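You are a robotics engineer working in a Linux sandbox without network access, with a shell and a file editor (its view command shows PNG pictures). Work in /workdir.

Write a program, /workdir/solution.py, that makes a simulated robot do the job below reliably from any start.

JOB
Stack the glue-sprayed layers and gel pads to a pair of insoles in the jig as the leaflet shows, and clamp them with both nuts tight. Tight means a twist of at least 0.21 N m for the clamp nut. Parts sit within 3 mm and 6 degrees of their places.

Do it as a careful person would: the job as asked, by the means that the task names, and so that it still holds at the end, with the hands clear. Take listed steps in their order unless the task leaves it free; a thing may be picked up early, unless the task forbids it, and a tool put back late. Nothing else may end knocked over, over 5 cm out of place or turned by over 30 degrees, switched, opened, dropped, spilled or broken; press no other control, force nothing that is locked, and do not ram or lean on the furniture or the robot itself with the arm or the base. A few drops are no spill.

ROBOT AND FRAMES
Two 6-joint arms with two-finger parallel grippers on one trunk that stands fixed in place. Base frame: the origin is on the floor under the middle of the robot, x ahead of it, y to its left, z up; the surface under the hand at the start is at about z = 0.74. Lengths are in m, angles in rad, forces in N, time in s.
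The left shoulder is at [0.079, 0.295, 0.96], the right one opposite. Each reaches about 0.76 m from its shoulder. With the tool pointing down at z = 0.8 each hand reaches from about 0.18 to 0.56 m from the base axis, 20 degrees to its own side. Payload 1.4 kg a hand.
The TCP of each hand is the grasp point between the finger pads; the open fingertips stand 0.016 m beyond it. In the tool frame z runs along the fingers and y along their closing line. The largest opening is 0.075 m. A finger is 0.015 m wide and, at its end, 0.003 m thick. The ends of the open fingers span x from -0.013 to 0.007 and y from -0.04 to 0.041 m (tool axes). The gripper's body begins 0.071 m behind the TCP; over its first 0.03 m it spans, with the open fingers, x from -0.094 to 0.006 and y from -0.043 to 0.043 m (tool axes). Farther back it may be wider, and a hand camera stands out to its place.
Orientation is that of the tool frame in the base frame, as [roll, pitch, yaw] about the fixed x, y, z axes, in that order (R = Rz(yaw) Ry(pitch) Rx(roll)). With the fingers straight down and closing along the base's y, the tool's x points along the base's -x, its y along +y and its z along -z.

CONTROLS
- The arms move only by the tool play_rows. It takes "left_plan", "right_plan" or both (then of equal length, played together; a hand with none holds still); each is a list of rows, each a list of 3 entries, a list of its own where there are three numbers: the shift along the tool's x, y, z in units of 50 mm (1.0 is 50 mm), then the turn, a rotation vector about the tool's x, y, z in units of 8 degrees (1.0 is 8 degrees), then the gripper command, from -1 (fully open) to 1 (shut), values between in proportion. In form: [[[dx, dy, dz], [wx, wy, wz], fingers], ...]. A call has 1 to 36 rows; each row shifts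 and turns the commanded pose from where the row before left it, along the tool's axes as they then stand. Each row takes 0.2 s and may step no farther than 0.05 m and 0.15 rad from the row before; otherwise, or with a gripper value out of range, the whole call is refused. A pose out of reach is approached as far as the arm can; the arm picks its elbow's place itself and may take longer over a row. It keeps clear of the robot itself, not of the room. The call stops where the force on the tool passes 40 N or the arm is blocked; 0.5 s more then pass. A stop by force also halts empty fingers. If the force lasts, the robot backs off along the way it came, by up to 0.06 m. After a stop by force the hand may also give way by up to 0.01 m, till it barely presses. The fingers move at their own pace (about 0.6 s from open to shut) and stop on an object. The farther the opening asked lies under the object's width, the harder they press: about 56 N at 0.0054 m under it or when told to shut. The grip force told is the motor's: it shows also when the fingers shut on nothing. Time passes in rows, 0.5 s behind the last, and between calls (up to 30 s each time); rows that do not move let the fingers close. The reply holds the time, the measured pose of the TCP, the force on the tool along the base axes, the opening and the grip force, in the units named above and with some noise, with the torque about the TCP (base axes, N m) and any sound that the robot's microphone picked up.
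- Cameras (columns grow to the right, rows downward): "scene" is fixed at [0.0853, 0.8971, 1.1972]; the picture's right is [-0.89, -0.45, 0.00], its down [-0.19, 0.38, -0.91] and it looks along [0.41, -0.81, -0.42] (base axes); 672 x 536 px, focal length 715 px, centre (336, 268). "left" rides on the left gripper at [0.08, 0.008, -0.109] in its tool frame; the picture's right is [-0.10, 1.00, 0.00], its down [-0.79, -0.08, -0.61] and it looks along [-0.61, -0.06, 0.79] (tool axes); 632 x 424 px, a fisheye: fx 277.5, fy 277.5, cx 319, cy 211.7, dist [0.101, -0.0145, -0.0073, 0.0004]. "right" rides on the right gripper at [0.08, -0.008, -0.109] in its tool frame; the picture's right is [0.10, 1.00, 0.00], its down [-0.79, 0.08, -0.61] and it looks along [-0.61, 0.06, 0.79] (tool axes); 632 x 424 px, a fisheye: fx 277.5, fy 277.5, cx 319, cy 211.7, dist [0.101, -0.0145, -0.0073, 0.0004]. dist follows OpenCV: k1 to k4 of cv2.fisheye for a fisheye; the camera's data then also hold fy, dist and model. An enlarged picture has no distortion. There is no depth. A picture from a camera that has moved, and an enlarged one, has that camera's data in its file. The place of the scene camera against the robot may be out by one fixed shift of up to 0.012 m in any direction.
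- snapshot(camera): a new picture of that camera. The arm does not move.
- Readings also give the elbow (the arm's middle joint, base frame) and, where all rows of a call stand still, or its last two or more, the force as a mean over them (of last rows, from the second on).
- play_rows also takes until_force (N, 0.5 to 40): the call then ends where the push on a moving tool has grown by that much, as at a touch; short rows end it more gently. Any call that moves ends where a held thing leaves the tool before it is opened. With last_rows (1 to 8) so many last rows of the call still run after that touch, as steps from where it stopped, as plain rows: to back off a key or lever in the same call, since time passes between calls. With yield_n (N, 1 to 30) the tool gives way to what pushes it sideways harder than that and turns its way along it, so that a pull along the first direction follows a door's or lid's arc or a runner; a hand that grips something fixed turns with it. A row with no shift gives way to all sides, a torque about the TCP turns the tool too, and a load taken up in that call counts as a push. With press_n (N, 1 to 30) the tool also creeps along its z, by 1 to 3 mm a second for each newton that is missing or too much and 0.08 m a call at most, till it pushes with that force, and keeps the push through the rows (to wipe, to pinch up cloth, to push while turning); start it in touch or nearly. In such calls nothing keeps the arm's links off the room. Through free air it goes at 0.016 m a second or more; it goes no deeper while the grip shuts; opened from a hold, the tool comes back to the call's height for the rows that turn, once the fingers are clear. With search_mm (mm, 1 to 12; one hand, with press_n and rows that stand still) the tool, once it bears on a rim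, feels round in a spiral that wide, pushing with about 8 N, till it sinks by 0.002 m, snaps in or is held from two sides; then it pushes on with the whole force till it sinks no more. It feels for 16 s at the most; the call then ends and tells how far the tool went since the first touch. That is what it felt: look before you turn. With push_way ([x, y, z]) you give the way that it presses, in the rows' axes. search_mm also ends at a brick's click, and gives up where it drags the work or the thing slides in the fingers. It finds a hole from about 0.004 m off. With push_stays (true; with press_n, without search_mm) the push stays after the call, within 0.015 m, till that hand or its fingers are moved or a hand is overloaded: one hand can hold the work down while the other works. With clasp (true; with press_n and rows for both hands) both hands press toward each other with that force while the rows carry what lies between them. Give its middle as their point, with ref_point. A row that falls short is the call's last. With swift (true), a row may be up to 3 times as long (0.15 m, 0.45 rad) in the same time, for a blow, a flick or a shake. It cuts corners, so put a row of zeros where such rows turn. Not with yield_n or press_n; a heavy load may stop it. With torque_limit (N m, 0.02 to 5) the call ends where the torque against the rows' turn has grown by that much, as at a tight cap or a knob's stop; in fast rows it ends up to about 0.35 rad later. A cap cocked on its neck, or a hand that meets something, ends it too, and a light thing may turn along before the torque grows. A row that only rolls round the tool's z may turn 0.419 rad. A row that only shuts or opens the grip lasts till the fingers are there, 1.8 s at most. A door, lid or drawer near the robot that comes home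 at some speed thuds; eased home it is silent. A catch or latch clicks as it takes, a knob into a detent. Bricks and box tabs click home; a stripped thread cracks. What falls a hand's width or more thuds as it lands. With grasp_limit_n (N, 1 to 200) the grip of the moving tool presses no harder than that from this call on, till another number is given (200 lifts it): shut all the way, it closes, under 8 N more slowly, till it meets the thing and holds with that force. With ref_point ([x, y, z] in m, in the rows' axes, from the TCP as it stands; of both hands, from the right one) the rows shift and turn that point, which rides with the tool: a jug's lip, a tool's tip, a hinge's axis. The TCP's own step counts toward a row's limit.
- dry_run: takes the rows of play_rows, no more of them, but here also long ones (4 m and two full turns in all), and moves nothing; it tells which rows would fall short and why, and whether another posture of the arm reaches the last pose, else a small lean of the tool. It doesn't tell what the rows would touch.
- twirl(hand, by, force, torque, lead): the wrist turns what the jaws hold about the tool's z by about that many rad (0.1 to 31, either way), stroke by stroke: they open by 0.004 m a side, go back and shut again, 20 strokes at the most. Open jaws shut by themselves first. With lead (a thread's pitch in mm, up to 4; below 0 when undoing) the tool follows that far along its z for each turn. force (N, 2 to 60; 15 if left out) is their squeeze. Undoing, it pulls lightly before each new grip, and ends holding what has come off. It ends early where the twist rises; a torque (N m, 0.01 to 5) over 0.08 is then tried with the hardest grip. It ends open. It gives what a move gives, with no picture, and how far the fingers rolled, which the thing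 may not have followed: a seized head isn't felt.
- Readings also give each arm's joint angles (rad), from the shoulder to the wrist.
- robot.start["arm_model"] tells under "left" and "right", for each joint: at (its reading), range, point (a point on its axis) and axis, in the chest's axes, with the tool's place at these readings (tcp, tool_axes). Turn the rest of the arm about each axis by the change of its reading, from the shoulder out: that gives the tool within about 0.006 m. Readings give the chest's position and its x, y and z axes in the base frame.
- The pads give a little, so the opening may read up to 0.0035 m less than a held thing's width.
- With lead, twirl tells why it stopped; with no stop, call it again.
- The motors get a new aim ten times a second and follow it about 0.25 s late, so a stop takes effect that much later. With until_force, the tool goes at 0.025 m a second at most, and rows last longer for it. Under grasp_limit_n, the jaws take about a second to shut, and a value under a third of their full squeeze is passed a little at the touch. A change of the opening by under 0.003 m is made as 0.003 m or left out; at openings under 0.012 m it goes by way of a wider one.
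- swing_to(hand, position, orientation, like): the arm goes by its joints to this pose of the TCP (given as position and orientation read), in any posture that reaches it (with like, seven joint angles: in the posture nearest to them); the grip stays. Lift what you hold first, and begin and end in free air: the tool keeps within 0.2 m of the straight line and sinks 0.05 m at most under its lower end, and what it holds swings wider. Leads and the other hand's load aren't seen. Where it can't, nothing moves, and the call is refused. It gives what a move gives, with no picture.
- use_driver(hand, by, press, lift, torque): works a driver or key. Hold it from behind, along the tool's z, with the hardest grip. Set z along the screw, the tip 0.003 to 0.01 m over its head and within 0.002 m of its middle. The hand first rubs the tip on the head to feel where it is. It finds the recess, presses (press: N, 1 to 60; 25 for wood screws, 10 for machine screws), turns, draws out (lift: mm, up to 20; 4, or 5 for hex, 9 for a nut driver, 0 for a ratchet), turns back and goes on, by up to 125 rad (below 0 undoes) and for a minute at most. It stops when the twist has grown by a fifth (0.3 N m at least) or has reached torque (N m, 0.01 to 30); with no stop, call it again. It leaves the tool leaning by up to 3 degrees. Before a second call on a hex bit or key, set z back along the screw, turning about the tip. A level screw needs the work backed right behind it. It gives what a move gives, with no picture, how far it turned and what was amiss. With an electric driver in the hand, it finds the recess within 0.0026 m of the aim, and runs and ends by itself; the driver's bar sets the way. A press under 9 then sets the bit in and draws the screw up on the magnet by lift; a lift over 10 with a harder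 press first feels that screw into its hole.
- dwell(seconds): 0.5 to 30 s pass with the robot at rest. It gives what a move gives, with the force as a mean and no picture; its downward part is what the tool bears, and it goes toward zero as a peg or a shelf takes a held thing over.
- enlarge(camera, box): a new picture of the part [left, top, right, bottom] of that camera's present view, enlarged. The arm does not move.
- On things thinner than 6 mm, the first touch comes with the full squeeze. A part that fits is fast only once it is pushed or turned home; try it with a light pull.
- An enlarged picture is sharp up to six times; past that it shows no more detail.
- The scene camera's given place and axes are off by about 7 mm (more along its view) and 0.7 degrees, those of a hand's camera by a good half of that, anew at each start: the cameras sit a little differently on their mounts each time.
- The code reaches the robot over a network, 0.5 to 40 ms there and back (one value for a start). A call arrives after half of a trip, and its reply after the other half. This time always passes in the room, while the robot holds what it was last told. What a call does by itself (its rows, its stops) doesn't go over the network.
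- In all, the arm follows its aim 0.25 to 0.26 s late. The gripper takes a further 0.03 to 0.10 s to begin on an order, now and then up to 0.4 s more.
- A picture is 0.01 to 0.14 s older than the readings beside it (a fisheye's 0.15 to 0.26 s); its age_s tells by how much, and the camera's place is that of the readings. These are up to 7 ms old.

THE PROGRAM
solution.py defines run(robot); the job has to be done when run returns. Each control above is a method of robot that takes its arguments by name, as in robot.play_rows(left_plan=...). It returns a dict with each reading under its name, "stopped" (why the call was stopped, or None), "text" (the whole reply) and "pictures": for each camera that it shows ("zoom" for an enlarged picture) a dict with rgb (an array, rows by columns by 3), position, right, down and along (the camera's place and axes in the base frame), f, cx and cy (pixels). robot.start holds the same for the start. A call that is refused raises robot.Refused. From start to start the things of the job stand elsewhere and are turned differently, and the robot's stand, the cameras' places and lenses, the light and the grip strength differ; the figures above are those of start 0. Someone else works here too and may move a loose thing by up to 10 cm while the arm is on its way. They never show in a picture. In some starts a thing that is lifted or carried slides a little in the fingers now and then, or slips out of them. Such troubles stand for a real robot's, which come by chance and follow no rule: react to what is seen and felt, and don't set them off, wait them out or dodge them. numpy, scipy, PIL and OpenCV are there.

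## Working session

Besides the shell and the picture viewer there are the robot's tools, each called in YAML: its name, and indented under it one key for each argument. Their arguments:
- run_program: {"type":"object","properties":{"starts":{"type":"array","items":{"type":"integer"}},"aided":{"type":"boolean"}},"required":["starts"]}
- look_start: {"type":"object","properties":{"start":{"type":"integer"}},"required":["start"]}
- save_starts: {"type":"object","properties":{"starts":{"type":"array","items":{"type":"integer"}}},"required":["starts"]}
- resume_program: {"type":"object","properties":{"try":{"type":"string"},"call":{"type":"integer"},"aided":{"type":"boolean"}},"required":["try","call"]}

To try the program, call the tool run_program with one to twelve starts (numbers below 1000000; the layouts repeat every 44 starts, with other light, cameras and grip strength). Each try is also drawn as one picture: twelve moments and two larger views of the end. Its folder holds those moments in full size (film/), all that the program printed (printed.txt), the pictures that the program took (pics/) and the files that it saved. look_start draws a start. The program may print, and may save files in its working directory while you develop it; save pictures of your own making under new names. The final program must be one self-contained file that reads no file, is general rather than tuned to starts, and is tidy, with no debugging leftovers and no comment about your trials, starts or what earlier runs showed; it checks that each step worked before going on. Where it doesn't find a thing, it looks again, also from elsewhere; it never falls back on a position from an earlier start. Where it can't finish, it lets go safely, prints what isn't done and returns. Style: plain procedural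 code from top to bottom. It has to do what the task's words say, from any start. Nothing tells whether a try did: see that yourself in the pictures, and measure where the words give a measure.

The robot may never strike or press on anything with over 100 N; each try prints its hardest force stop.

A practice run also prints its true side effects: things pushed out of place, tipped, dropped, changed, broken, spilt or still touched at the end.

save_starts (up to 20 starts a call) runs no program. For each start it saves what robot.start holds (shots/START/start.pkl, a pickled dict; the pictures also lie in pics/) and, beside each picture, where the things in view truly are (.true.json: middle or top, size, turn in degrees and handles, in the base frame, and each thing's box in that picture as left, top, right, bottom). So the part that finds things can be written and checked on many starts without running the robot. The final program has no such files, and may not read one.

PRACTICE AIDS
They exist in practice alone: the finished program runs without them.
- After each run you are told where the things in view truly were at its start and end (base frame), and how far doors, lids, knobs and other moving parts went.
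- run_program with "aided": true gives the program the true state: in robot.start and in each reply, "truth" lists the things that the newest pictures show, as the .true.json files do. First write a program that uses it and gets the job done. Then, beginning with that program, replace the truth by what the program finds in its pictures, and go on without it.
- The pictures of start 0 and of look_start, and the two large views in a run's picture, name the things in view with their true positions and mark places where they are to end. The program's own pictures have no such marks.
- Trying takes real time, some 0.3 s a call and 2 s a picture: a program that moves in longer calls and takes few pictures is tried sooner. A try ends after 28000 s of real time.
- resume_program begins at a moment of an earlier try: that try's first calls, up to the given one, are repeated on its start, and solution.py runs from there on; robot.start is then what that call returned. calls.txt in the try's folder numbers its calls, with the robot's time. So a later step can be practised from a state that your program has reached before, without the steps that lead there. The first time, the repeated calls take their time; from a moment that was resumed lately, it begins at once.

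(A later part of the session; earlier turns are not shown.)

```bash
cd /workdir; cat src/kin.py src/cam.py src/shapes.py src/edges.py
```

```text
import time

import cv2
import numpy as np
from scipy.interpolate import CubicSpline
from scipy.spatial.transform import Rotation

MM = 0.001
DEG = np.pi / 180
SIDE = {"left": 1, "right": -1}
HANDS = ("left", "right")
OTHER = {"left": "right", "right": "left"}
RANDOM = np.random.default_rng(0)


# ---------------------------------------------------------------- frames

def turn(vector):
    return cv2.Rodrigues(np.asarray(vector, float))[0]


def turn_vector(matrix):
    return Rotation.from_matrix(matrix).as_rotvec()


def frame(position=(0, 0, 0), rotation=None):
    T = np.eye(4)
    T[:3, 3] = position
    if rotation is not None:
        T[:3, :3] = rotation
    return T


def flat(x, y, z, yaw=0.0):
    return frame((x, y, z), turn((0, 0, yaw)))


def inverse(T):
    return np.linalg.inv(T)


def apply(T, points):
    return np.asarray(points) @ T[:3, :3].T + T[:3, 3]


def yaw_of(T):
    return np.arctan2(T[1, 0], T[0, 0])


def wrap(angle):
    return (angle + np.pi) % (2 * np.pi) - np.pi


def unit(v):
    return v / np.maximum(np.linalg.norm(v, axis=-1, keepdims=True), 1e-12)


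def raised(T, dz):
    return frame((0, 0, dz)) @ T


def pointing(heading, tilt):
    """Tool axes with a level closing line and the fingers tilted from straight down toward the heading."""
    return turn((0, 0, heading)) @ turn((0, -tilt, 0)) @ np.diag([-1.0, 1.0, -1.0])


def difference(A, B):
    """Shift and turn (base axes) that lead from pose B to pose A."""
    return np.r_[A[:3, 3] - B[:3, 3], turn_vector(A[:3, :3] @ B[:3, :3].T)]


def displaced(T, step):
    return frame(T[:3, 3] + step[:3], turn(step[3:]) @ T[:3, :3])


def lever(offset):
    """Carries a small shift and turn over to a point at that offset."""
    return np.block([[np.eye(3), np.cross(offset, np.eye(3))], [np.zeros((3, 3)), np.eye(3)]])


# ---------------------------------------------------------------- kinematics

ARM_BASE = {hand: np.array([0.06, 0.3 * SIDE[hand], 0.96]) for hand in HANDS}
LINKS = np.array([[0.02, 0, 0], [0, 0, 0.264], [0.245, 0, 0.06], [0, 0, -0.074], [0, 0, 0], [-0.044, 0, -0.1663]])
AXES = np.eye(3)[[2, 1, 1, 1, 0, 2]]
JOINT_LOW = np.array([-2.5, -1.535, -1.535, -3.106, -1.535, -2.059])
JOINT_HIGH = np.array([2.5, 2.059, 1.22, -0.035, 1.535, 2.059])
HAND_CORNERS = np.array([(0, 0.04, 0), (0, -0.04, 0), (0.08, 0, -0.109), (-0.08, 0.04, -0.085), (-0.08, -0.04, -0.085)])
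TRUNK_CORNER = np.array([0.165, 0.42, 0.83])


def forward(hand, q):
    """Tool pose and Jacobian at the joint angles q."""
    R, p = np.eye(3), ARM_BASE[hand]
    points, axes = [], []
    for axis, angle, link in zip(AXES, q, LINKS):
        points.append(p)
        axes.append(R @ axis)
        R = R @ turn(axis * angle)
        p = p + R @ link
    axes = np.array(axes)
    return frame(p, R * [-1, 1, -1]), np.vstack([np.cross(axes, p - np.array(points)).T, axes.T])


def meets_trunk(hand, T, gap):
    corners = apply(T, HAND_CORNERS)
    return (np.linalg.norm(np.maximum(np.abs(corners) - TRUNK_CORNER, 0), axis=1).min() < 0.025 + gap
            or np.hypot(*(corners - ARM_BASE[hand]).T[:2]).min() < 0.09)


def solve_arm(hand, T, margin=0.03):
    """Joint angles for a tool pose, or None where it is not in reach with that margin (rad)."""
    R = T[:3, :3] * [-1, 1, -1]
    wrist = T[:3, 3] - R @ LINKS[5] - ARM_BASE[hand]
    azimuth = np.arctan2(wrist[1], wrist[0])
    R = turn((0, 0, -azimuth)) @ R
    pitch, roll, spin = np.arctan2(R[0, 2], R[2, 2]), -np.arcsin(R[1, 2]), np.arctan2(R[1, 0], R[1, 1])
    out = np.hypot(wrist[0], wrist[1]) - LINKS[0, 0] - LINKS[3, 2] * np.sin(pitch)
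    up = wrist[2] - LINKS[3, 2] * np.cos(pitch)
    upper, fore = LINKS[1, 2], np.linalg.norm(LINKS[2])
    cosine = (out ** 2 + up ** 2 - upper ** 2 - fore ** 2) / (2 * upper * fore)
    if abs(cosine) > np.cos(0.1 + 5 * margin) or meets_trunk(hand, T, margin / 4):
        return None
    bend = np.arccos(cosine)
    shoulder = np.arctan2(out, up) - np.arctan2(fore * np.sin(bend), upper + fore * cosine)
    elbow = bend - np.arctan2(LINKS[2, 0], LINKS[2, 2])
    q = np.array([azimuth, shoulder, elbow, pitch - shoulder - elbow, roll, spin])
    return q if np.all(q > JOINT_LOW + margin) and np.all(q < JOINT_HIGH - margin) else None


def read_joints(reply, hand):
    """Joint angles from a reply, refined with the tool's pose reading."""
    a, s = reply[hand + "_joint angles"], SIDE[hand]
    q = np.array([-s * a[0], a[1], a[3] - np.pi / 2, a[4] - np.pi / 2, s * (a[5] - np.pi / 2), s * a[6]])
    T, J = forward(hand, q)
    read = frame(reply[hand + "_position"], Rotation.from_euler("xyz", reply[hand + "_orientation"]).as_matrix())
    weight = np.array([5, 5, 5, 1, 1, 1.0])
    A = J * weight[:, None]
    return q + np.linalg.solve(A.T @ A + np.eye(6), A.T @ (difference(read, T) * weight))


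# ---------------------------------------------------------------- cameras

def make_view(picture):
    """A picture with its lens and the camera pose that the robot reports."""
    u, _, vt = np.linalg.svd(np.column_stack([picture["right"], picture["down"], picture["along"]]))
    dist = picture.get("dist")
    return {"rgb": picture["rgb"], "pose": frame(picture["position"], u @ vt), "f": float(picture["f"]),
            "centre": np.array([picture["cx"], picture["cy"]]) - (0.5 if dist is None else 0.62), "dist": dist,
            "size": np.array(picture["rgb"].shape[1::-1])}


def to_pixels(view, points):
    """Pixels of points given in the camera's frame."""
    if view["dist"] is None:
        return points[..., :2] / np.maximum(points[..., 2:], 1e-3) * view["f"] + view["centre"]
    radius = np.maximum(np.linalg.norm(points[..., :2], axis=-1, keepdims=True), 1e-9)
    angle = np.minimum(np.arctan2(radius, points[..., 2:]), 1.6)
    bent = angle * np.polyval([*view["dist"][::-1], 1], angle ** 2)
    return points[..., :2] / radius * bent * view["f"] + view["centre"]


def project(view, points):
    return to_pixels(view, apply(inverse(view["pose"]), points))


def rays(view, pixels):
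    """Unit directions (base axes) of pixels."""
    xy = (np.asarray(pixels, float) - view["centre"]) / view["f"]
    depth = np.ones_like(xy[..., :1])
    if view["dist"] is not None:
        bent = np.maximum(np.linalg.norm(xy, axis=-1, keepdims=True), 1e-9)
        table = np.linspace(0, 1.5, 600)
        angle = np.interp(bent, table * np.polyval([*view["dist"][::-1], 1], table ** 2), table)
        xy, depth = xy / bent * np.sin(angle), np.cos(angle)
    return unit(np.concatenate([xy, depth], -1)) @ view["pose"][:3, :3].T


def sample(image, pixels):
    pixels = np.asarray(pixels, np.float32)
    return cv2.remap(image, pixels[..., 0], pixels[..., 1], cv2.INTER_LINEAR, borderMode=cv2.BORDER_CONSTANT)


# ---------------------------------------------------------------- shapes of the kit (mm, for the left foot)

TABLE = 0.7395
SOLE = np.array([[-95.75, -6.01], [-94.35, -14.82], [-89.33, -22.34], [-82.32, -28.01], [-72.84, -31.49], [-60.52, -32.11], [-47.26, -30.32], [-31.86, -27.45], [-17.52, -25.88], [-4.23, -26.48], [11.13, -29.01], [26.37, -32.23], [41.92, -34.8], [54.08, -34.83], [66.03, -32.26], [79.62, -26.82], [87.69, -21.31], [92.92, -14.42], [95.44, -6.1], [95.4, 2.84], [91.32, 12.08], [84.45, 19.16], [74.53, 25.97], [63.47, 30.89], [50.5, 34.09], [37.17, 35.12], [23.85, 34.18], [8.45, 31.37], [-7.78, 27.25], [-23.94, 23.0], [-40.35, 19.73], [-54.8, 18.44], [-70.33, 16.86], [-81.02, 13.5], [-89.22, 7.59], [-93.7, 1.43]])
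CUT_OUTS = {"heel": (-66.37, -7.36), "arch": (-14.38, -0.15), "ball": (35.64, 0.56), "toe": (72.68, -1.5)}
PAD_SIZE = {"heel": (28, 28), "arch": (42, 16), "ball": (32, 32), "toe": (20, 20)}
PAD_PLAY = 0.4
PAD_POSTS = {"heel": (-128.3, 119), "arch": (-196.3, 129), "ball": (-201.3, 79), "toe": (-131.3, 72)}
NEST = (0.2, 52.15)
LINE_OUT = -0.58
PINS = np.array([(91.0, 70.8), (91.4, 29.1), (39.6, 91.25), (41.2, 13.3), (-91.5, 63.3), (-91.7, 27.2)])
STUD_Y, STUD_TOP, PLATE_TOP, PIN_TOP = 103.0, 63.6, 14.0, 34.0
TRAY_BOX = (-233.6, 101.4, -160.5, 149.1)
TRAY_TOP, RAIL_TOP, POST_TOP = 9.0, 17.0, 16.0
RAILS = (-51, 20, 60)
BAR_SIZE = (232, 21.6, 8)
BAR_HOLE = 10.0
NUT_WIDTH, NUT_HEIGHT, NUT_BORE, BOSS_WIDTH, BOSS_HEIGHT = 30, 16, 8.55, 18, 6
HEAD_MIDDLE = (NUT_HEIGHT + BOSS_HEIGHT) / 2 * MM
THICK = {"board": 3, "foam": 5, "cover": 3, "block": 14, "heel": 5, "arch": 5, "ball": 5, "toe": 5}
FINGER_BACK = [(5.57, 3.3, 11.62), (5.51, 5.74, -1.99), (5.68, 7.66, -13.19), (5.86, 10.0, -19.28),
               (5.49, 13.97, -27.95), (6.57, 18.17, -40.19), (8.74, 22.59, -54.3)]
FINGER_FRONT = [(4.0, -0.05, 13.74), (-5.18, -0.05, 13.67), (-10.68, -0.05, 7.78), (-18.2, -0.04, -0.7),
                (-33.61, 1.0, -17.88), (-45.81, 1.84, -31.28)]
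FINGER_END = [(5.14, 0.12, 13.89), (5.69, 2.47, 14.28)]


def oval(x, y, length, width):
    angle = np.linspace(0, 2 * np.pi, 48, endpoint=False) + np.pi / 48
    return np.column_stack([x + width / 2 * np.cos(angle) + np.sign(np.cos(angle)) * (length - width) / 2,
                            y + width / 2 * np.sin(angle)])


def box(x0, x1, y0, y1):
    return np.array([(x0, y0), (x1, y0), (x1, y1), (x0, y1)], float)


def mirrored(loop, side):
    return (np.asarray(loop, float) * [1, side])[::side]


def sole_loop():
    ring = np.vstack([SOLE, SOLE[:1]])
    way = np.r_[0, np.cumsum(np.linalg.norm(np.diff(ring, axis=0), axis=1))]
    return CubicSpline(way, ring, bc_type="periodic")(np.linspace(0, way[-1], 400, endpoint=False))


def grown(loop, by):
    return loop + by * unit(np.roll(loop, -1, 0) - np.roll(loop, 1, 0))[:, ::-1] * [1, -1]


def walk(loop, step):
    """Evenly spaced points (m) of a closed loop (mm) and its directions there."""
    ring = np.vstack([loop, loop[:1]])
    way = np.r_[0, np.cumsum(np.linalg.norm(np.diff(ring, axis=0), axis=1))]
    count = max(int(way[-1] / step), 24)
    at = (np.arange(count) + 0.5) * way[-1] / count
    before, here, after = [np.column_stack([np.interp(at + d, way, ring[:, 0]), np.interp(at + d, way, ring[:, 1]),
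                                            0 * at]) for d in (-0.4, 0, 0.4)]
    return here * MM, unit(after - before)


def slab(loop, z0, z1, holes=(), step=3.0, blunt=0.1):
    """An upright prism: points of its rims, and a raster of its footprint for sight lines."""
    rims = [walk(loop, step)] + [walk(hole[::-1], step) for hole in holes]
    corner = loop.min(0) - 2
    filled = np.zeros(((loop.max(0) + 2 - corner) * 4).astype(int)[::-1], np.uint8)
    for k, ring in enumerate([loop, *holes]):
        cv2.fillPoly(filled, [np.round((ring - corner) * 4).astype(np.int32)], int(k == 0))
    return {"points": np.vstack([r[0] for r in rims]), "along": np.vstack([r[1] for r in rims]),
            "z": (z0 * MM, z1 * MM), "corner": corner * MM, "blunt": blunt * MM,
            "depth": cv2.distanceTransform(filled, cv2.DIST_L2, 5) * MM / 4}


def shape(slabs, rods=(), lines=()):
    """rods: (x, y, radius, z0, z1) of upright pins; lines: (points, directions, whether printed) of other edges."""
    return {"slabs": slabs, "rods": np.reshape(rods, (-1, 5)) * MM, "lines": lines}


def part_shape(kind, side):
    if kind in PAD_SIZE:
        return shape([slab(oval(0, 0, *PAD_SIZE[kind]), 0, THICK[kind], step=1.5)])
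    holes = [oval(*CUT_OUTS[pad], *np.add(PAD_SIZE[pad], 2 * PAD_PLAY)) for pad in PAD_SIZE] if kind == "foam" else []
    return shape([slab(mirrored(sole_loop(), side), 0, THICK[kind], [mirrored(hole, side) for hole in holes], 2.5)])


def tray_shape(side):
    return shape([slab(mirrored(box(*TRAY_BOX), side), 0, TRAY_TOP - 0.8, step=8, blunt=1.0)])


def jig_shape():
    pins = [(x, y * side, 2.5, PLATE_TOP, PIN_TOP) for x, y in PINS for side in (1, -1)]
    studs = [(0, STUD_Y * side, 4, PLATE_TOP, STUD_TOP) for side in (1, -1)]
    outlines = [walk(mirrored(grown(sole_loop(), LINE_OUT) + NEST, side), 3.0) for side in (1, -1)]
    lines = [(points + [0, 0, PLATE_TOP * MM], along, True) for points, along in outlines]
    ends = [walk(oval(0, STUD_Y * side, 6, 6), 1.0) for side in (1, -1)]
    lines += [(points + [0, 0, STUD_TOP * MM], along, False) for points, along in ends]
    return shape([slab(box(-115, 115, -118, 118), 0, PLATE_TOP - 0.8, step=4, blunt=0.7)], pins + studs, lines)


def bar_shape():
    length, width, height = BAR_SIZE
    holes = [oval(STUD_Y * side, 0, BAR_HOLE, BAR_HOLE) for side in (1, -1)]
    return shape([slab(box(-length / 2, length / 2, -width / 2, width / 2), 0, height, holes, 2.5)])


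def nut_shape():
    angle = (np.arange(12) + 0.5) * 30 * DEG
    head = NUT_WIDTH / 2 * np.column_stack([np.cos(angle), np.sin(angle)])
    return shape([slab(head, BOSS_HEIGHT, NUT_HEIGHT, [oval(0, 0, NUT_BORE, NUT_BORE)], 1.2),
                  slab(oval(0, 0, BOSS_WIDTH, BOSS_WIDTH), 0, BOSS_HEIGHT + 3, step=1.2)])


def fingers_shape(width):
    """The outlines of both fingers as the hand's camera sees them, in the tool frame."""
    lines = []
    for side in (1, -1):
        for corners in (FINGER_BACK, FINGER_FRONT, FINGER_END):
            corners = (np.array(corners) * MM + [0, width / 2, 0]) * [1, side, 1]
            lines += [(np.linspace(a, b, 13)[1::2], np.tile(unit(b - a), (6, 1)), False)
                      for a, b in zip(corners, corners[1:])]
    return shape([], lines=lines)


def tray_place(kind, side):
    """Where a part belongs on its tray, in the tray's frame."""
    if kind in PAD_POSTS:
        x, y = PAD_POSTS[kind]
        return flat(x * MM, y * side * MM, POST_TOP * MM)
    if kind == "block":
        return flat(-162.4 * MM, -55.4 * side * MM, TRAY_TOP * MM, side * np.pi / 2)
    return flat(0, {"board": -0.1, "foam": 0, "cover": 0.1}[kind] * side, RAIL_TOP * MM)


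# ---------------------------------------------------------------- model edges and what hides them

def model_edges(thing, eye):
    """Edge samples of a thing that face the eye, in its own frame.

    Rows hold the point, the edge's direction, the way (m along z) to the twin rim, 1 for a printed line,
    and how blunt the edge is (m).
    """
    eye = apply(inverse(thing["pose"]), eye)
    rows = []

    def add(points, along, blunt, twin=0.0, printed=0.0):
        rows.append(np.column_stack([points, along, np.tile([twin, printed, blunt], (len(points), 1))]))

    for part in thing["shape"]["slabs"]:
        points, along, (z0, z1) = part["points"], part["along"], part["z"]
        facing = np.cross(eye - points, along)[:, 2] > 0
        for z, other in ((z1, z0), (z0, z1)):
            add(points[facing] + [0, 0, z], along[facing], part["blunt"], other - z)
            if (eye[2] - z) * (z - other) > 0:
                add(points[~facing] + [0, 0, z], along[~facing], part["blunt"])
    for x, y, radius, z0, z1 in thing["shape"]["rods"]:
        across = unit(np.array([y - eye[1], eye[0] - x, 0])) * radius
        axis = np.array([(x, y, z) for z in np.arange(z0 + 2 * MM, z1 - 4 * MM, 3 * MM)])
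        add(np.vstack([axis + across, axis - across]), np.tile([0, 0, 1.0], (2 * len(axis), 1)), 0.5 * MM)
    for points, along, printed in thing["shape"]["lines"]:
        add(points, along, 0.1 * MM, printed=printed)
    return np.vstack(rows)


def depth_inside(part, xy):
    """How far (m) points lie within the footprint of a slab."""
    cell = np.round((xy - part["corner"]) * 4 / MM).astype(int)
    rows, columns = part["depth"].shape
    return part["depth"][np.clip(cell[..., 1], 0, rows - 1), np.clip(cell[..., 0], 0, columns - 1)]


def hidden(points, eye, things):
    """Which points lie behind one of the things, seen from the eye."""
    out = np.zeros(len(points), bool)
    for thing in things:
        back = inverse(thing["pose"])
        p = apply(back, points)
        way = apply(back, eye) - p
        rise = np.where(np.abs(way[:, 2]) < 1e-6, 1e-6, way[:, 2])
        start = 0.7 * MM / np.linalg.norm(way, axis=1)
        for part in thing["shape"]["slabs"]:
            z0, z1 = part["z"]
            for z in np.linspace(z0, z1, 2 + int((z1 - z0) / (4 * MM))):
                t = (z - p[:, 2]) / rise
                k = np.flatnonzero((t > start) & (t < 1) & ~out)
                out[k] = depth_inside(part, p[k, :2] + t[k, None] * way[k, :2]) > 0.6 * MM
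        for x, y, radius, z0, z1 in thing["shape"]["rods"]:
            to_rod = [x, y] - p[:, :2]
            t = np.sum(to_rod * way[:, :2], 1) / np.maximum(np.sum(way[:, :2] ** 2, 1), 1e-9)
            t = np.clip(t, 0, np.maximum((z1 - p[:, 2]) / rise, 0))
            near = np.linalg.norm(to_rod - t[:, None] * way[:, :2], axis=1) < radius + 0.7 * MM
            out |= near & (t > 0) & (np.linalg.norm(to_rod, axis=1) > radius + 0.1 * MM)
    return out


def in_sight(view, points, things):
    free = sample(view["free"], project(view, points)[None])[0] > 250
    free[free] = ~hidden(points[free], view["pose"][:3, 3], things)
    return free


def visible_edges(view, things, names):
    """The edge samples of the named things that the view can show."""
    edges = [model_edges(things[name], view["pose"][:3, 3]) for name in names]
    points = np.vstack([apply(things[name]["pose"], rows[:, :3]) for name, rows in zip(names, edges)])
    seen = np.split(in_sight(view, points, things.values()), np.cumsum([len(rows) for rows in edges])[:-1])
    return {name: rows[keep] for name, rows, keep in zip(names, edges, seen)}


def mask_hand(view, tool, width, margin):
    """Marks the pixels that the fingers and the gripper's body cover, and a margin (px) round them."""
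    cover = np.zeros_like(view["free"])
    root = [(9, 27, -61), (9, 24, -72), (0, 10, -120), (0, -40, -120), (-45, -40, -34), (-45, 2, -34)]
    corners = np.array(FINGER_FRONT[::-1] + FINGER_END + FINGER_BACK + root) * MM + [0, width / 2, 0]
    outline = np.linspace(corners, np.roll(corners, -1, 0), 6, axis=1).reshape(-1, 3)
    for side in (1, -1):
        pixels = project(view, apply(tool, outline * [1, side, 1]))
        cv2.fillPoly(cover, [np.round(np.clip(pixels, -5000, 5000)).astype(np.int32)], 1)
    view["free"][cv2.dilate(cover, np.ones((2 * margin + 1,) * 2, np.uint8)) > 0] = 0


# ---------------------------------------------------------------- matching edges

def prepare(view):
    """Adds the smoothed picture, its noise level and the mask of usable pixels."""
    view["smooth"] = cv2.GaussianBlur(view["rgb"].astype(np.float32), (0, 0), 0.8)
    rows, columns = view["rgb"].shape[:2]
    view["free"] = np.zeros((rows, columns), np.uint8)
    view["free"][4:-4, 4:-4] = 255
    if view["dist"] is not None:
        v, u = np.ogrid[:rows, :columns]
        view["free"][np.hypot(u - view["centre"][0], v - view["centre"][1]) > 1.12 * view["f"]] = 0
    slope = np.linalg.norm(view["smooth"][::3, 1::3][:, :columns // 3] - view["smooth"][::3, ::3][:, :columns // 3], axis=2)
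    view["noise"] = max(float(np.median(slope)), 0.4)
    return view


def edge_distances(view):
    """For eight edge directions, each pixel's distance to the nearest such edge."""
    if "distances" not in view:
        image = cv2.GaussianBlur(view["smooth"], (0, 0), 0.7)
        gain = 100 / (image.mean(2, keepdims=True) + 40)
        dx, dy = cv2.Sobel(image, cv2.CV_32F, 1, 0) * gain, cv2.Sobel(image, cv2.CV_32F, 0, 1) * gain
        edge = cv2.Canny(dx.astype(np.int16), dy.astype(np.int16), 12, 26, L2gradient=True) > 0
        edge &= view["free"] > 0
        normal = 0.5 * np.arctan2(2 * (dx * dy).sum(2), (dx * dx - dy * dy).sum(2))
        sector = (normal / np.pi * 8 + 4) % 8
        view["distances"] = np.array([
            cv2.distanceTransform((~(edge & (np.abs((sector - k + 4) % 8 - 4) < 1.0))).astype(np.uint8), cv2.DIST_L2, 3)
            for k in range(8)])
    return view["distances"]


def match_scores(view, points, along, motions, width):
    """How well edge samples (base frame) lie on the picture's edges after each of the rigid motions."""
    T = (inverse(view["pose"]) @ motions).astype(np.float32)
    both = np.vstack([points, points + along * MM]).astype(np.float32)
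    here, there = np.split(to_pixels(view, both @ T[:, :3, :3].transpose(0, 2, 1) + T[:, None, :3, 3]), 2, axis=1)
    sector = np.round(np.arctan2(*np.moveaxis(there - here, 2, 0)[::-1]) / np.pi * 8).astype(int) % 8
    rows, columns = view["free"].shape
    u = np.clip(np.round(here[..., 0]), 0, columns - 1).astype(int)
    v = np.clip(np.round(here[..., 1]), 0, rows - 1).astype(int)
    closeness = 1 / (1 + (edge_distances(view)[sector, v, u] / width) ** 2)
    return np.where(view["free"][v, u] > 0, closeness, 0.3).mean(1)


def motions_about(pivot, steps):
    """Rigid motions from steps (shift and turn in the axes of the pivot frame)."""
    M = np.tile(np.eye(4), (len(steps), 1, 1))
    M[:, :3, :3] = Rotation.from_rotvec(steps[:, 3:]).as_matrix()
    M[:, :3, 3] = steps[:, :3]
    return pivot @ M @ inverse(pivot)


def search(views, things, names, pivot, spread, tries=1200):
    """The common rigid motion of the named things, within the spread, that best fits the views."""
    samples = []
    for view in views:
        edges = visible_edges(view, things, names)
        points = np.vstack([apply(things[name]["pose"], rows[:, :3]) for name, rows in edges.items()])
        along = np.vstack([rows[:, 3:6] @ things[name]["pose"][:3, :3].T for name, rows in edges.items()])
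        if len(points) >= 10:
            nearness = 1 / np.linalg.norm(points - view["pose"][:3, 3], axis=1)
            pick = RANDOM.choice(len(points), min(len(points), 260), replace=False, p=nearness / nearness.sum())
            samples.append((view, points[pick], along[pick]))
    if not samples:
        return np.eye(4), 0.0
    spread = np.asarray(spread, float)
    steps = np.vstack([np.zeros(6), RANDOM.uniform(-1, 1, (tries, 6)) * spread])
    scatter = 1.3 * tries ** (-1 / np.count_nonzero(spread))
    for width, keep in ((8, 40), (6, 25), (4, 15), (3, 8), (2, 5), (1.5, 3), (1.5, 1)):
        motions = motions_about(pivot, steps)
        scores = np.concatenate([
            np.average([match_scores(*s, some, width) for s in samples], 0, [len(s[1]) for s in samples])
            for some in np.array_split(motions, 1 + len(motions) // 250)])
        best = steps[np.argsort(-scores)[:keep]]
        noise = RANDOM.normal(size=(400, 6)) * RANDOM.uniform(0.2, 1, (400, 1))
        steps = np.vstack([best, best[np.arange(400) % keep] + noise * spread * scatter])
        scatter *= 0.65
    return motions_about(pivot, best)[0], float(scores.max())


def find_edges(view, pixels, normals, line_width, reach):
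    """Offset (px) along each normal to the likeliest edge or printed line (width > 0), and whether there is one."""
    steps = np.arange(-reach - 5, reach + 5.1, 0.5)
    line = pixels[:, None] + steps[:, None] * normals[:, None]
    sideways = normals[:, None, ::-1] * [1.2, -1.2]
    profile = sum(sample(view["smooth"], line + k * sideways) for k in (-1, 0, 1)) / 3
    middle = np.arange(8, len(steps) - 8)
    slope = np.linalg.norm(profile[:, middle + 1] - profile[:, middle - 1], axis=2)
    grey, flank = profile.mean(2), np.clip(np.round(1.3 * line_width), 3, 8).astype(int)[:, None]
    trough = np.minimum(*[np.take_along_axis(grey, middle + k * flank, 1) for k in (-1, 1)]) - grey[:, middle]
    strength = np.where(line_width[:, None] > 0, 2 * trough, slope)
    strength = (strength[:, :-2] + 2 * strength[:, 1:-1] + strength[:, 2:]) / 4
    before, here, after = strength[:, :-2], strength[:, 1:-1], strength[:, 2:]
    peak = (here > before) & (here >= after) & (here > 0.8 + 1.5 * view["noise"])
    score = np.where(peak, np.sqrt(np.abs(here)) / (1 + (steps[10:-10] / (0.6 * reach)) ** 2), 0)
    k = np.arange(len(pixels)), score.argmax(1)
    shift = 0.25 * (after[k] - before[k]) / np.maximum(2 * here[k] - before[k] - after[k], 1e-6)
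    return steps[10:-10][k[1]] + np.clip(shift, -0.5, 0.5), score[k] > 0


def measure(view, pose, rows, reach):
    """Matches edge samples of a thing at a pose.

    Returns their points, the gradient of the offset by a point's shift, the offsets (NaN: no edge) and their spread.
    """
    points = apply(pose, rows[:, :3])
    pixels = project(view, points)
    gradient = (project(view, points[:, None] + 1e-5 * np.eye(3)) - pixels[:, None]) / 1e-5
    normals = unit(np.einsum("nk,nkj->nj", rows[:, 3:6] @ pose[:3, :3].T, gradient))[:, ::-1] * [1, -1]
    gradient = np.einsum("nkj,nj->nk", gradient, normals)
    scale = np.linalg.norm(gradient, axis=1)
    line_width = rows[:, 7] * 0.8 * MM * np.linalg.norm(np.cross(gradient, pose[:3, 2]), axis=1)
    offset, found = find_edges(view, pixels, normals, line_width, reach)
    twin = gradient @ pose[:3, 2] * rows[:, 6]
    twin = np.where(np.abs(twin) < 3.5, twin, 0)
    spread = np.sqrt(0.25 + (0.6 * twin) ** 2 + (scale * rows[:, 8]) ** 2)
    return points, gradient, np.where(found, offset - twin / 2, np.nan), spread
```

```bash
cd /workdir; cat src/arm.py src/look.py src/move.py
```

```text
# ---------------------------------------------------------------- where the arms truly are

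ARMS = {}
THINGS = {}
TIP = np.array([0, 0, 15.1 * MM])
TRAIL = np.array([7.8, 25.0, 11.0, 11.5, 12.0, 11.0]) * 1e-3
DROOP = np.array([0.4, -2.7, -3.6, 0.5, 0.0, -0.6]) * 1e-3
WIND_UP = np.array([0.1, 0.045, 0.01, 0.08, 0.17, 0.1])
BACKLASH = np.array([2.8, 0, 0, 0, 0, 0]) * 1e-3
STIFFNESS = np.array([80, 80, 80, 10, 10, 10.0])
WEIGHT = {"block": 0.9, "bar": 1.1, "nut": 0.6}
WRIST_SAG = 0.012
WRIST_LAG = np.array([0, 0, 0, 0.45, 0.45, 0.45])
# Errors of an arm: joint offsets, its mounting against the table, the camera's mounting on the hand.
ERROR_SPREAD = np.r_[[0.01, 0.015, 0.015, 0.035, 0.035, 0.025], [0.02, 0.02, 0.005, 0.01, 0.02, 0.05],
                     [0.004] * 3, [0.006] * 3]


class Unfinished(Exception):
    """A step that can't be completed."""


class Mishap(Exception):
    """An attempt that went wrong and can be made again."""


def new_arm(hand, reply, view):
    """The record of an arm, from a reading and a picture taken at rest."""
    q = read_joints(reply, hand)
    return {"joints": q, "command": q, "way": np.zeros(6), "adrift": False, "width": 0.075, "opening": 0.075,
            "errors": np.zeros(18), "rest": np.eye(4), "sightings": [], "fingers": (np.zeros(6), np.zeros((6, 6))),
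            "lens": view, "mount": inverse(forward(hand, q)[0]) @ view["pose"], "holds": None}


def sag(q):
    return -WRIST_SAG * np.array([0, 0, 0, np.sin(q[1:4].sum()), np.sin(q[4]), 0])


def link_angles(hand):
    """The read joint angles, corrected for what gives between the motors and the links."""
    q = ARMS[hand]["joints"]
    lag = ARMS[hand]["command"] - q
    return q + sag(q) - WIND_UP * lag - BACKLASH * np.tanh(lag / 0.003)


def arm_stand(hand):
    return displaced(frame(ARM_BASE[hand]), ARMS[hand]["errors"][6:12]) @ frame(-ARM_BASE[hand])


def camera_mount(hand):
    return displaced(ARMS[hand]["mount"], ARMS[hand]["errors"][12:])


def modelled_tool(hand, angles):
    return arm_stand(hand) @ forward(hand, angles + ARMS[hand]["errors"][:6])[0]


def tool_pose(hand):
    return ARMS[hand]["rest"] @ modelled_tool(hand, link_angles(hand))


def joints_for(hand, pose, margin=0.05):
    """The joint readings at which the tool truly stands at the pose, or None."""
    q = solve_arm(hand, inverse(ARMS[hand]["rest"] @ arm_stand(hand)) @ pose, margin)
    if q is None:
        return None
    q = q - ARMS[hand]["errors"][:6] - sag(q)
    return q if np.all(q > JOINT_LOW + margin) and np.all(q < JOINT_HIGH - margin) else None


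def reached_by(hand, pose):
    q = joints_for(hand, pose, 0.025)
    if q is None:
        raise Mishap(f"the {hand} hand doesn't reach {np.round(pose[:3, 3], 3)}")
    return q


def calibrate(hand):
    """Fits the arm's errors to the camera poses that its pictures have shown."""
    arm = ARMS[hand]
    seen_mount, sureness = arm["fingers"]
    noise = np.array([0.4 * MM] * 3 + [0.0012] * 3)
    for scale in (1000, 30, 5, 3):
        H, g = np.diag(ERROR_SPREAD ** -2), -arm["errors"] / ERROR_SPREAD ** 2
        H[12:, 12:] += sureness
        g[12:] += sureness @ (seen_mount - arm["errors"][12:])
        for angles, seen in arm["sightings"]:
            tool, J = forward(hand, angles + arm["errors"][:6])
            tool = arm_stand(hand) @ tool
            camera = tool @ camera_mount(hand)
            A = np.hstack([lever(camera[:3, 3] - tool[:3, 3]) @ J, lever(camera[:3, 3] - ARM_BASE[hand]),
                           np.kron(np.eye(2), tool[:3, :3])]) / noise[:, None]
            miss = difference(seen, camera) / noise
            weight = 1 / (1 + np.mean(miss ** 2) / scale ** 2)
            H += weight * A.T @ A
            g += weight * A.T @ miss
        arm["errors"] = arm["errors"] + np.linalg.solve(H, g)
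    arm["rest"] = np.eye(4)


# ---------------------------------------------------------------- moving

def kind_of(name):
    return name.split()[-1]


def carried_by(name):
    """The thing and all that rests on it."""
    return [name] + [n for other in THINGS if THINGS[other]["on"] == name for n in carried_by(other)]


def shift_thing(name, motion):
    for each in carried_by(name):
        THINGS[each]["pose"] = motion @ THINGS[each]["pose"]


def note_joints(hand, q):
    arm = ARMS[hand]
    arm["joints"] = q
    if arm["holds"]:
        THINGS[arm["holds"]]["pose"] = tool_pose(hand) @ arm["grip"]


def note_reply(reply):
    for hand in HANDS:
        ARMS[hand]["width"] = reply[hand + "_gripper_width"]
        note_joints(hand, read_joints(reply, hand))
    return reply


def way_length(hand, a, b, parts=1):
    """How far (m) the tool goes between two sets of joint angles; a turn counts as the way of a point 0.33 m out."""
    poses = [forward(hand, q)[0] for q in np.linspace(a, b, parts + 1)]
    steps = np.array([difference(B, A) for A, B in zip(poses, poses[1:])]).reshape(-1, 2, 3)
    return parts * np.max(np.linalg.norm(steps, axis=2) * [1, 0.333])


def rows_between(hand, a, b, swift=False):
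    """Joint commands from a to b in as few rows as are allowed."""
    return list(np.linspace(a, b, 2 + int(way_length(hand, a, b) / (0.144 if swift else 0.048)))[1:])


def eased(hand, a, b, pace):
    """Joint angles from a to b, at most pace (m) apart, slowing down so that the arm doesn't swing past b."""
    length = way_length(hand, a, b, 5)
    for count in range(1, 400):
        k = np.minimum(np.arange(count), 9)
        steps = np.minimum(pace, np.minimum(0.006 * 2.5 ** k, 0.0015 * 2.0 ** k[::-1]))
        if steps.sum() >= length:
            break
    return [a + share * (b - a) for share in np.cumsum(steps)[:-1] / steps.sum()] + [b]


def trail(q):
    """How far friction keeps each joint behind its command; it grows with the weight that the joint bears."""
    reach = 0.264 * np.sin(q[1]) + 0.2 * np.cos(q[1] + q[2] - 0.24) - 0.055 * np.sin(q[1:4].sum())
    return TRAIL + [0, 0.063 * (reach - 0.376), 0, 0.01 * (abs(np.sin(q[1:4].sum())) - 0.26), 0, 0]


def give(hand, q, force):
    """How far the joints give where the fingertips push with the force (N, base axes)."""
    T, J = forward(hand, q)
    return (lever(T[:3, :3] @ TIP) @ J)[:3].T @ force / STIFFNESS


def at_rest(hand, q):
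    """The command that leaves the joints at q, in the middle of their friction."""
    weight = WEIGHT.get(kind_of(ARMS[hand]["holds"] or "nothing"), 0)
    return q + DROOP + give(hand, q, [0, 0, weight])


def lead(hand, path, loads=None, swift=False):
    """Joint commands under which the joints follow the path in spite of their friction and the slow wrist."""
    path = np.array([path[0], *path, path[-1], path[-1]])
    way, commands = np.zeros(6), [ARMS[hand]["command"]]
    for before, q, after, load in zip(path, path[1:], path[2:], loads or 0 * path):
        step = np.where(np.any(q != before), q - before, after - q)
        way = np.where(step == 0, way, np.sign(step))
        aim = at_rest(hand, q) + load + way * trail(q) + WRIST_LAG * (after - before) / 2
        commands += rows_between(hand, commands[-1], aim, swift)
    ARMS[hand]["way"] = way
    return commands[1:]


def plan(hand, stops):
    """Joint commands through the stops, (pose, m per row) each."""
    path = [link_angles(hand)]
    if any(np.linalg.norm((pose - tool_pose(hand))[:3, 3]) > 0.1 for pose, _ in stops):
        ARMS[hand]["rest"] = np.eye(4)
    for pose, pace in stops:
        goal = reached_by(hand, pose)
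        goal = np.where(np.abs(goal - path[-1]) < 0.001, path[-1], goal)
        path += path[-1:] * (len(path) > 1) + eased(hand, path[-1], goal, pace)
    return lead(hand, path)


def play(robot, commands, **options):
    """Plays joint commands for one hand or both."""
    count = max(len(each) for each in commands.values())
    plans = {}
    for hand, each in commands.items():
        poses = [forward(hand, q)[0] for q in [ARMS[hand]["command"], *each] + each[-1:] * (count - len(each))]
        steps = [inverse(A) @ B for A, B in zip(poses, poses[1:])]
        fingers = float(np.clip(1 - ARMS[hand]["opening"] / 0.0375, -1, 1))
        plans[hand] = [[(T[:3, 3] / 0.05).round(9).tolist(), (turn_vector(T[:3, :3]) / (8 * DEG)).round(9).tolist(),
                        fingers] for T in steps]
        ARMS[hand]["command"] = each[-1]
    for first in range(0, count, 36):
        reply = robot.play_rows(**{hand + "_plan": rows[first:first + 36] for hand, rows in plans.items()}, **options)
        note_reply(reply)
        if reply["stopped"] or "out of reach" in reply["text"]:
            for hand, arm in ARMS.items():
                arm.update(adrift=True, command=arm["joints" if hand in commands else "command"])
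            raise Mishap(reply["stopped"] or "the arm fell short of a pose")
    return reply


def move_hands(robot, ways, **options):
    return play(robot, {hand: plan(hand, stops) for hand, stops in ways.items()}, **options)


def move(robot, hand, *stops, **options):
    return move_hands(robot, {hand: stops}, **options)


def nudge(robot, hand, goal, rows=1):
    """A short move that goes on from the present command, and so keeps what that is off by."""
    arm, q = ARMS[hand], link_angles(hand)
    step = reached_by(hand, goal) - q
    way = np.where(np.abs(step) < 0.0012, arm["way"], np.sign(step))
    start = arm["command"] + 0.9 * (way - arm["way"]) * trail(q)
    commands = rows_between(hand, arm["command"], start + step / rows)
    arm["way"] = way
    return play(robot, {hand: commands + [start + step * min(k / rows, 1) for k in range(2, rows + 3)]})


def bearing(hand, steps):
    """Joint commands through the steps, (pose, force in base axes) each, with the fingertips pushing that hard."""
    path = [link_angles(hand)] + [reached_by(hand, pose) for pose, _ in steps]
    loads = [give(hand, q, force) for q, (_, force) in zip(path[1:], steps)]
    return lead(hand, path, loads[:1] + loads + loads[-1:])


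def bear(robot, hand, steps):
    return play(robot, {hand: bearing(hand, steps)})


def set_fingers(robot, hand, opening, **options):
    """Moves the fingers while the arm rests on its friction."""
    ARMS[hand].update(opening=opening, way=np.zeros(6))
    commands = rows_between(hand, ARMS[hand]["command"], at_rest(hand, link_angles(hand)))
    return play(robot, {hand: commands + commands[-1:] * 3}, **options)


def swing(robot, hand, q):
    """Sets the arm's command anew, by its joints."""
    T = forward(hand, q)[0]
    reply = robot.swing_to(hand=hand, position=T[:3, 3].tolist(),
                           orientation=Rotation.from_matrix(T[:3, :3]).as_euler("xyz").tolist())
    ARMS[hand].update(command=q, adrift=False)
    note_reply(reply)


# ---------------------------------------------------------------- fitting things to pictures

def lying(shift, turning):
    """The spread of a pose that lies flat."""
    return np.array([shift, shift, 1e-6, 1e-6, 1e-6, turning])


def loose(shift, turning):
    return np.array([shift] * 3 + [turning] * 3)


def move_camera(views, motion):
    """Moves the views' common camera, and with it what its hand holds."""
    for each in views + [thing for thing in THINGS.values() if thing["on"] == views[0]["hand"]]:
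        each["pose"] = motion @ each["pose"]


def fit(views, things, names, free, camera, reaches=(5, 3)):
    """Adjusts the views' common camera and the free things, within their spreads, to the named things' edges.

    Returns for each thing how many of its edge samples are in sight and the share of them that is matched,
    and the information matrix of the camera's pose.
    """
    spread = np.concatenate([camera, *free.values()])
    total = np.zeros(len(spread))
    held = [name for name in things if things[name]["on"] == views[0]["hand"]]
    groups = {name: carried_by(name) for name in free}
    for turn_number, reach in enumerate(reaches):
        if turn_number % 2 == 0:
            edges = [(view, name, rows) for view in views
                     for name, rows in visible_edges(view, things, names).items() if len(rows)]
        if not edges:
            return {name: (0, 0.0) for name in names}, np.zeros((6, 6))
        eye = views[0]["pose"]
        blocks, offsets = [], []
        for view, name, rows in edges:
            points, gradient, offset, noise = measure(view, things[name]["pose"], rows, reach)
            movers = [(-1.0 * (name not in held), eye)] + [(name in groups[n], things[n]["pose"]) for n in free]
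            blocks.append(np.hstack([sign * np.hstack([gradient, np.cross(points - T[:3, 3], gradient)])
                                     for sign, T in movers]) / noise[:, None])
            offsets.append(np.nan_to_num(offset / noise, nan=1e4))
        A, b, step = np.vstack(blocks), np.concatenate(offsets), np.zeros(len(spread))
        for k in range(7):
            weighted = A.T / (1 + ((b - A @ step) / max(1, reach * 0.65 ** k)) ** 2) ** 2
            step = np.linalg.solve(weighted @ A + np.diag(spread ** -2), weighted @ b - total / spread ** 2)
        total += step
        for name, own in zip(free, step[6:].reshape(-1, 6)):
            shift_thing(name, displaced(things[name]["pose"], own) @ inverse(things[name]["pose"]))
        move_camera(views, displaced(eye, step[:6]) @ inverse(eye))
    owner = np.concatenate([[name] * len(rows) for _, name, rows in edges])
    matched = np.abs(b - A @ step) < 1.5
    counts = {name: int(np.sum(owner == name)) for name in names}
    return ({name: (count, matched[owner == name].sum() / max(count, 1)) for name, count in counts.items()},
            (weighted @ A)[:6, :6])


def take_view(robot, hand, at=None, size=160, margin=3, wait=0.4):
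    """A picture by the hand's camera, with its true pose as far as known; with at, enlarged round that point."""
    arm = ARMS[hand]
    time.sleep(wait)
    if at is None:
        view = make_view(robot.snapshot(camera=hand)["pictures"][hand])
    else:
        wide = {**arm["lens"], "pose": tool_pose(hand) @ camera_mount(hand)}
        corner = np.clip(project(wide, at) - size / 2, 0, wide["size"] - size).astype(int)
        view = make_view(robot.enlarge(camera=hand, box=np.r_[corner, corner + size].tolist())["pictures"]["zoom"])
    read, J = forward(hand, arm["joints"])
    note_joints(hand, arm["joints"] + np.linalg.solve(J, difference(view["pose"] @ inverse(arm["mount"]), read)))
    view.update(hand=hand, pose=tool_pose(hand) @ camera_mount(hand))
    prepare(view)
    if margin:
        mask_hand(view, tool_pose(hand), arm["width"], margin if at is None else 2 * margin)
    return view


def trust_view(view):
    """Takes the tool's place, and that of what it holds, from a fitted view."""
    hand = view["hand"]
    tool = view["pose"] @ inverse(camera_mount(hand))
    ARMS[hand]["rest"] = tool @ inverse(modelled_tool(hand, link_angles(hand)))
    if ARMS[hand]["holds"]:
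        ARMS[hand]["grip"] = inverse(tool) @ THINGS[ARMS[hand]["holds"]]["pose"]


def learn_arm(view):
    ARMS[view["hand"]]["sightings"].append((link_angles(view["hand"]), view["pose"]))
    calibrate(view["hand"])


def learn_fingers(robot, hand):
    """Measures how the camera sits on the hand from the outlines of the fingers."""
    arm = ARMS[hand]
    view = take_view(robot, hand, apply(tool_pose(hand), (0, 0, -0.015)), 230, margin=0, wait=0)
    view["pose"] = camera_mount(hand)
    fingers = {"fingers": {"shape": fingers_shape(arm["width"]), "pose": np.eye(4), "on": None}}
    for spread in (12 * MM, 3 * MM):
        view["pose"] = inverse(search([view], fingers, ["fingers"], np.eye(4), loose(spread, 0))[0]) @ view["pose"]
    seen, sureness = fit([view], fingers, ["fingers"], {}, loose(4 * MM, 0.008), (8, 5, 3, 3))
    LOG('fingers', hand, seen, difference(view["pose"], arm["mount"]) * 1000)
    if seen["fingers"][1] < 0.6:
        return False
    sureness = np.linalg.inv(np.linalg.inv(sureness) + np.diag(loose(0.1 * MM, 0.0005) ** 2))
    before, sure_before = arm["fingers"]
    both = sure_before @ before + sureness @ difference(view["pose"], arm["mount"])
    arm["fingers"] = (np.linalg.solve(sure_before + sureness, both), sure_before + sureness)
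    calibrate(hand)
    return True


# ---------------------------------------------------------------- getting about

def radial(hand, place):
    """The heading from the arm's base to the place."""
    return np.arctan2(*(place - ARM_BASE[hand])[1::-1])


def heading_of(tool):
    return np.arctan2(-tool[0, 1], tool[1, 1])


def aloft(hand, pose):
    """The pose, raised to the height at which the hand and its load clear all on the table."""
    return in_reach(hand, raised(pose, max(0, TABLE + 0.086 - apply(pose, TIP)[2])))


def rise(robot, hand):
    """Lifts the hand clear of the work and, after a stopped call, sets its command anew."""
    if ARMS[hand]["adrift"]:
        try:
            swing(robot, hand, at_rest(hand, link_angles(hand)))
        except robot.Refused:
            move(robot, hand, (aloft(hand, tool_pose(hand)), EASY))
            move(robot, hand, (aloft(hand, frame((0.02, 0.05 * SIDE[hand], 0)) @ tool_pose(hand)), EASY))
            swing(robot, hand, at_rest(hand, link_angles(hand)))
    if apply(tool_pose(hand), TIP)[2] < TABLE + 0.08:
        move(robot, hand, (aloft(hand, tool_pose(hand)), EASY))


def travel(robot, hand, goal, opening=None):
    """Goes up, across and down to the goal; a new opening is taken once the fingers are clear."""
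    rise(robot, hand)
    if opening is not None:
        ARMS[hand]["opening"] = opening
    move(robot, hand, (aloft(hand, goal), FAST), (goal, EASY))


def stand_by(robot, hand):
    """Takes the hand back over its tray, out of the other's way."""
    goal = survey_pose(hand, -0.15, 0, 0.13, 0, 10)
    if np.linalg.norm((goal - tool_pose(hand))[:3, 3]) > 0.03:
        travel(robot, hand, goal)


def miss(hand, goal):
    """How far (mm) the fingertips are from their goal: ahead, along the closing line and upward."""
    return (apply(tool_pose(hand), TIP) - apply(goal, TIP)) @ turn((0, 0, heading_of(goal))) / MM


def settle(robot, hand, goal, tolerance):
    """Nudges the fingertips until they are within about the tolerance (mm) of the goal."""
    for k in range(7):
        if np.all(np.abs(miss(hand, goal)) < np.multiply(tolerance, 1 + 0.1 * k)):
            break
        nudge(robot, hand, goal)
    LOG('settled', k, miss(hand, goal))
```

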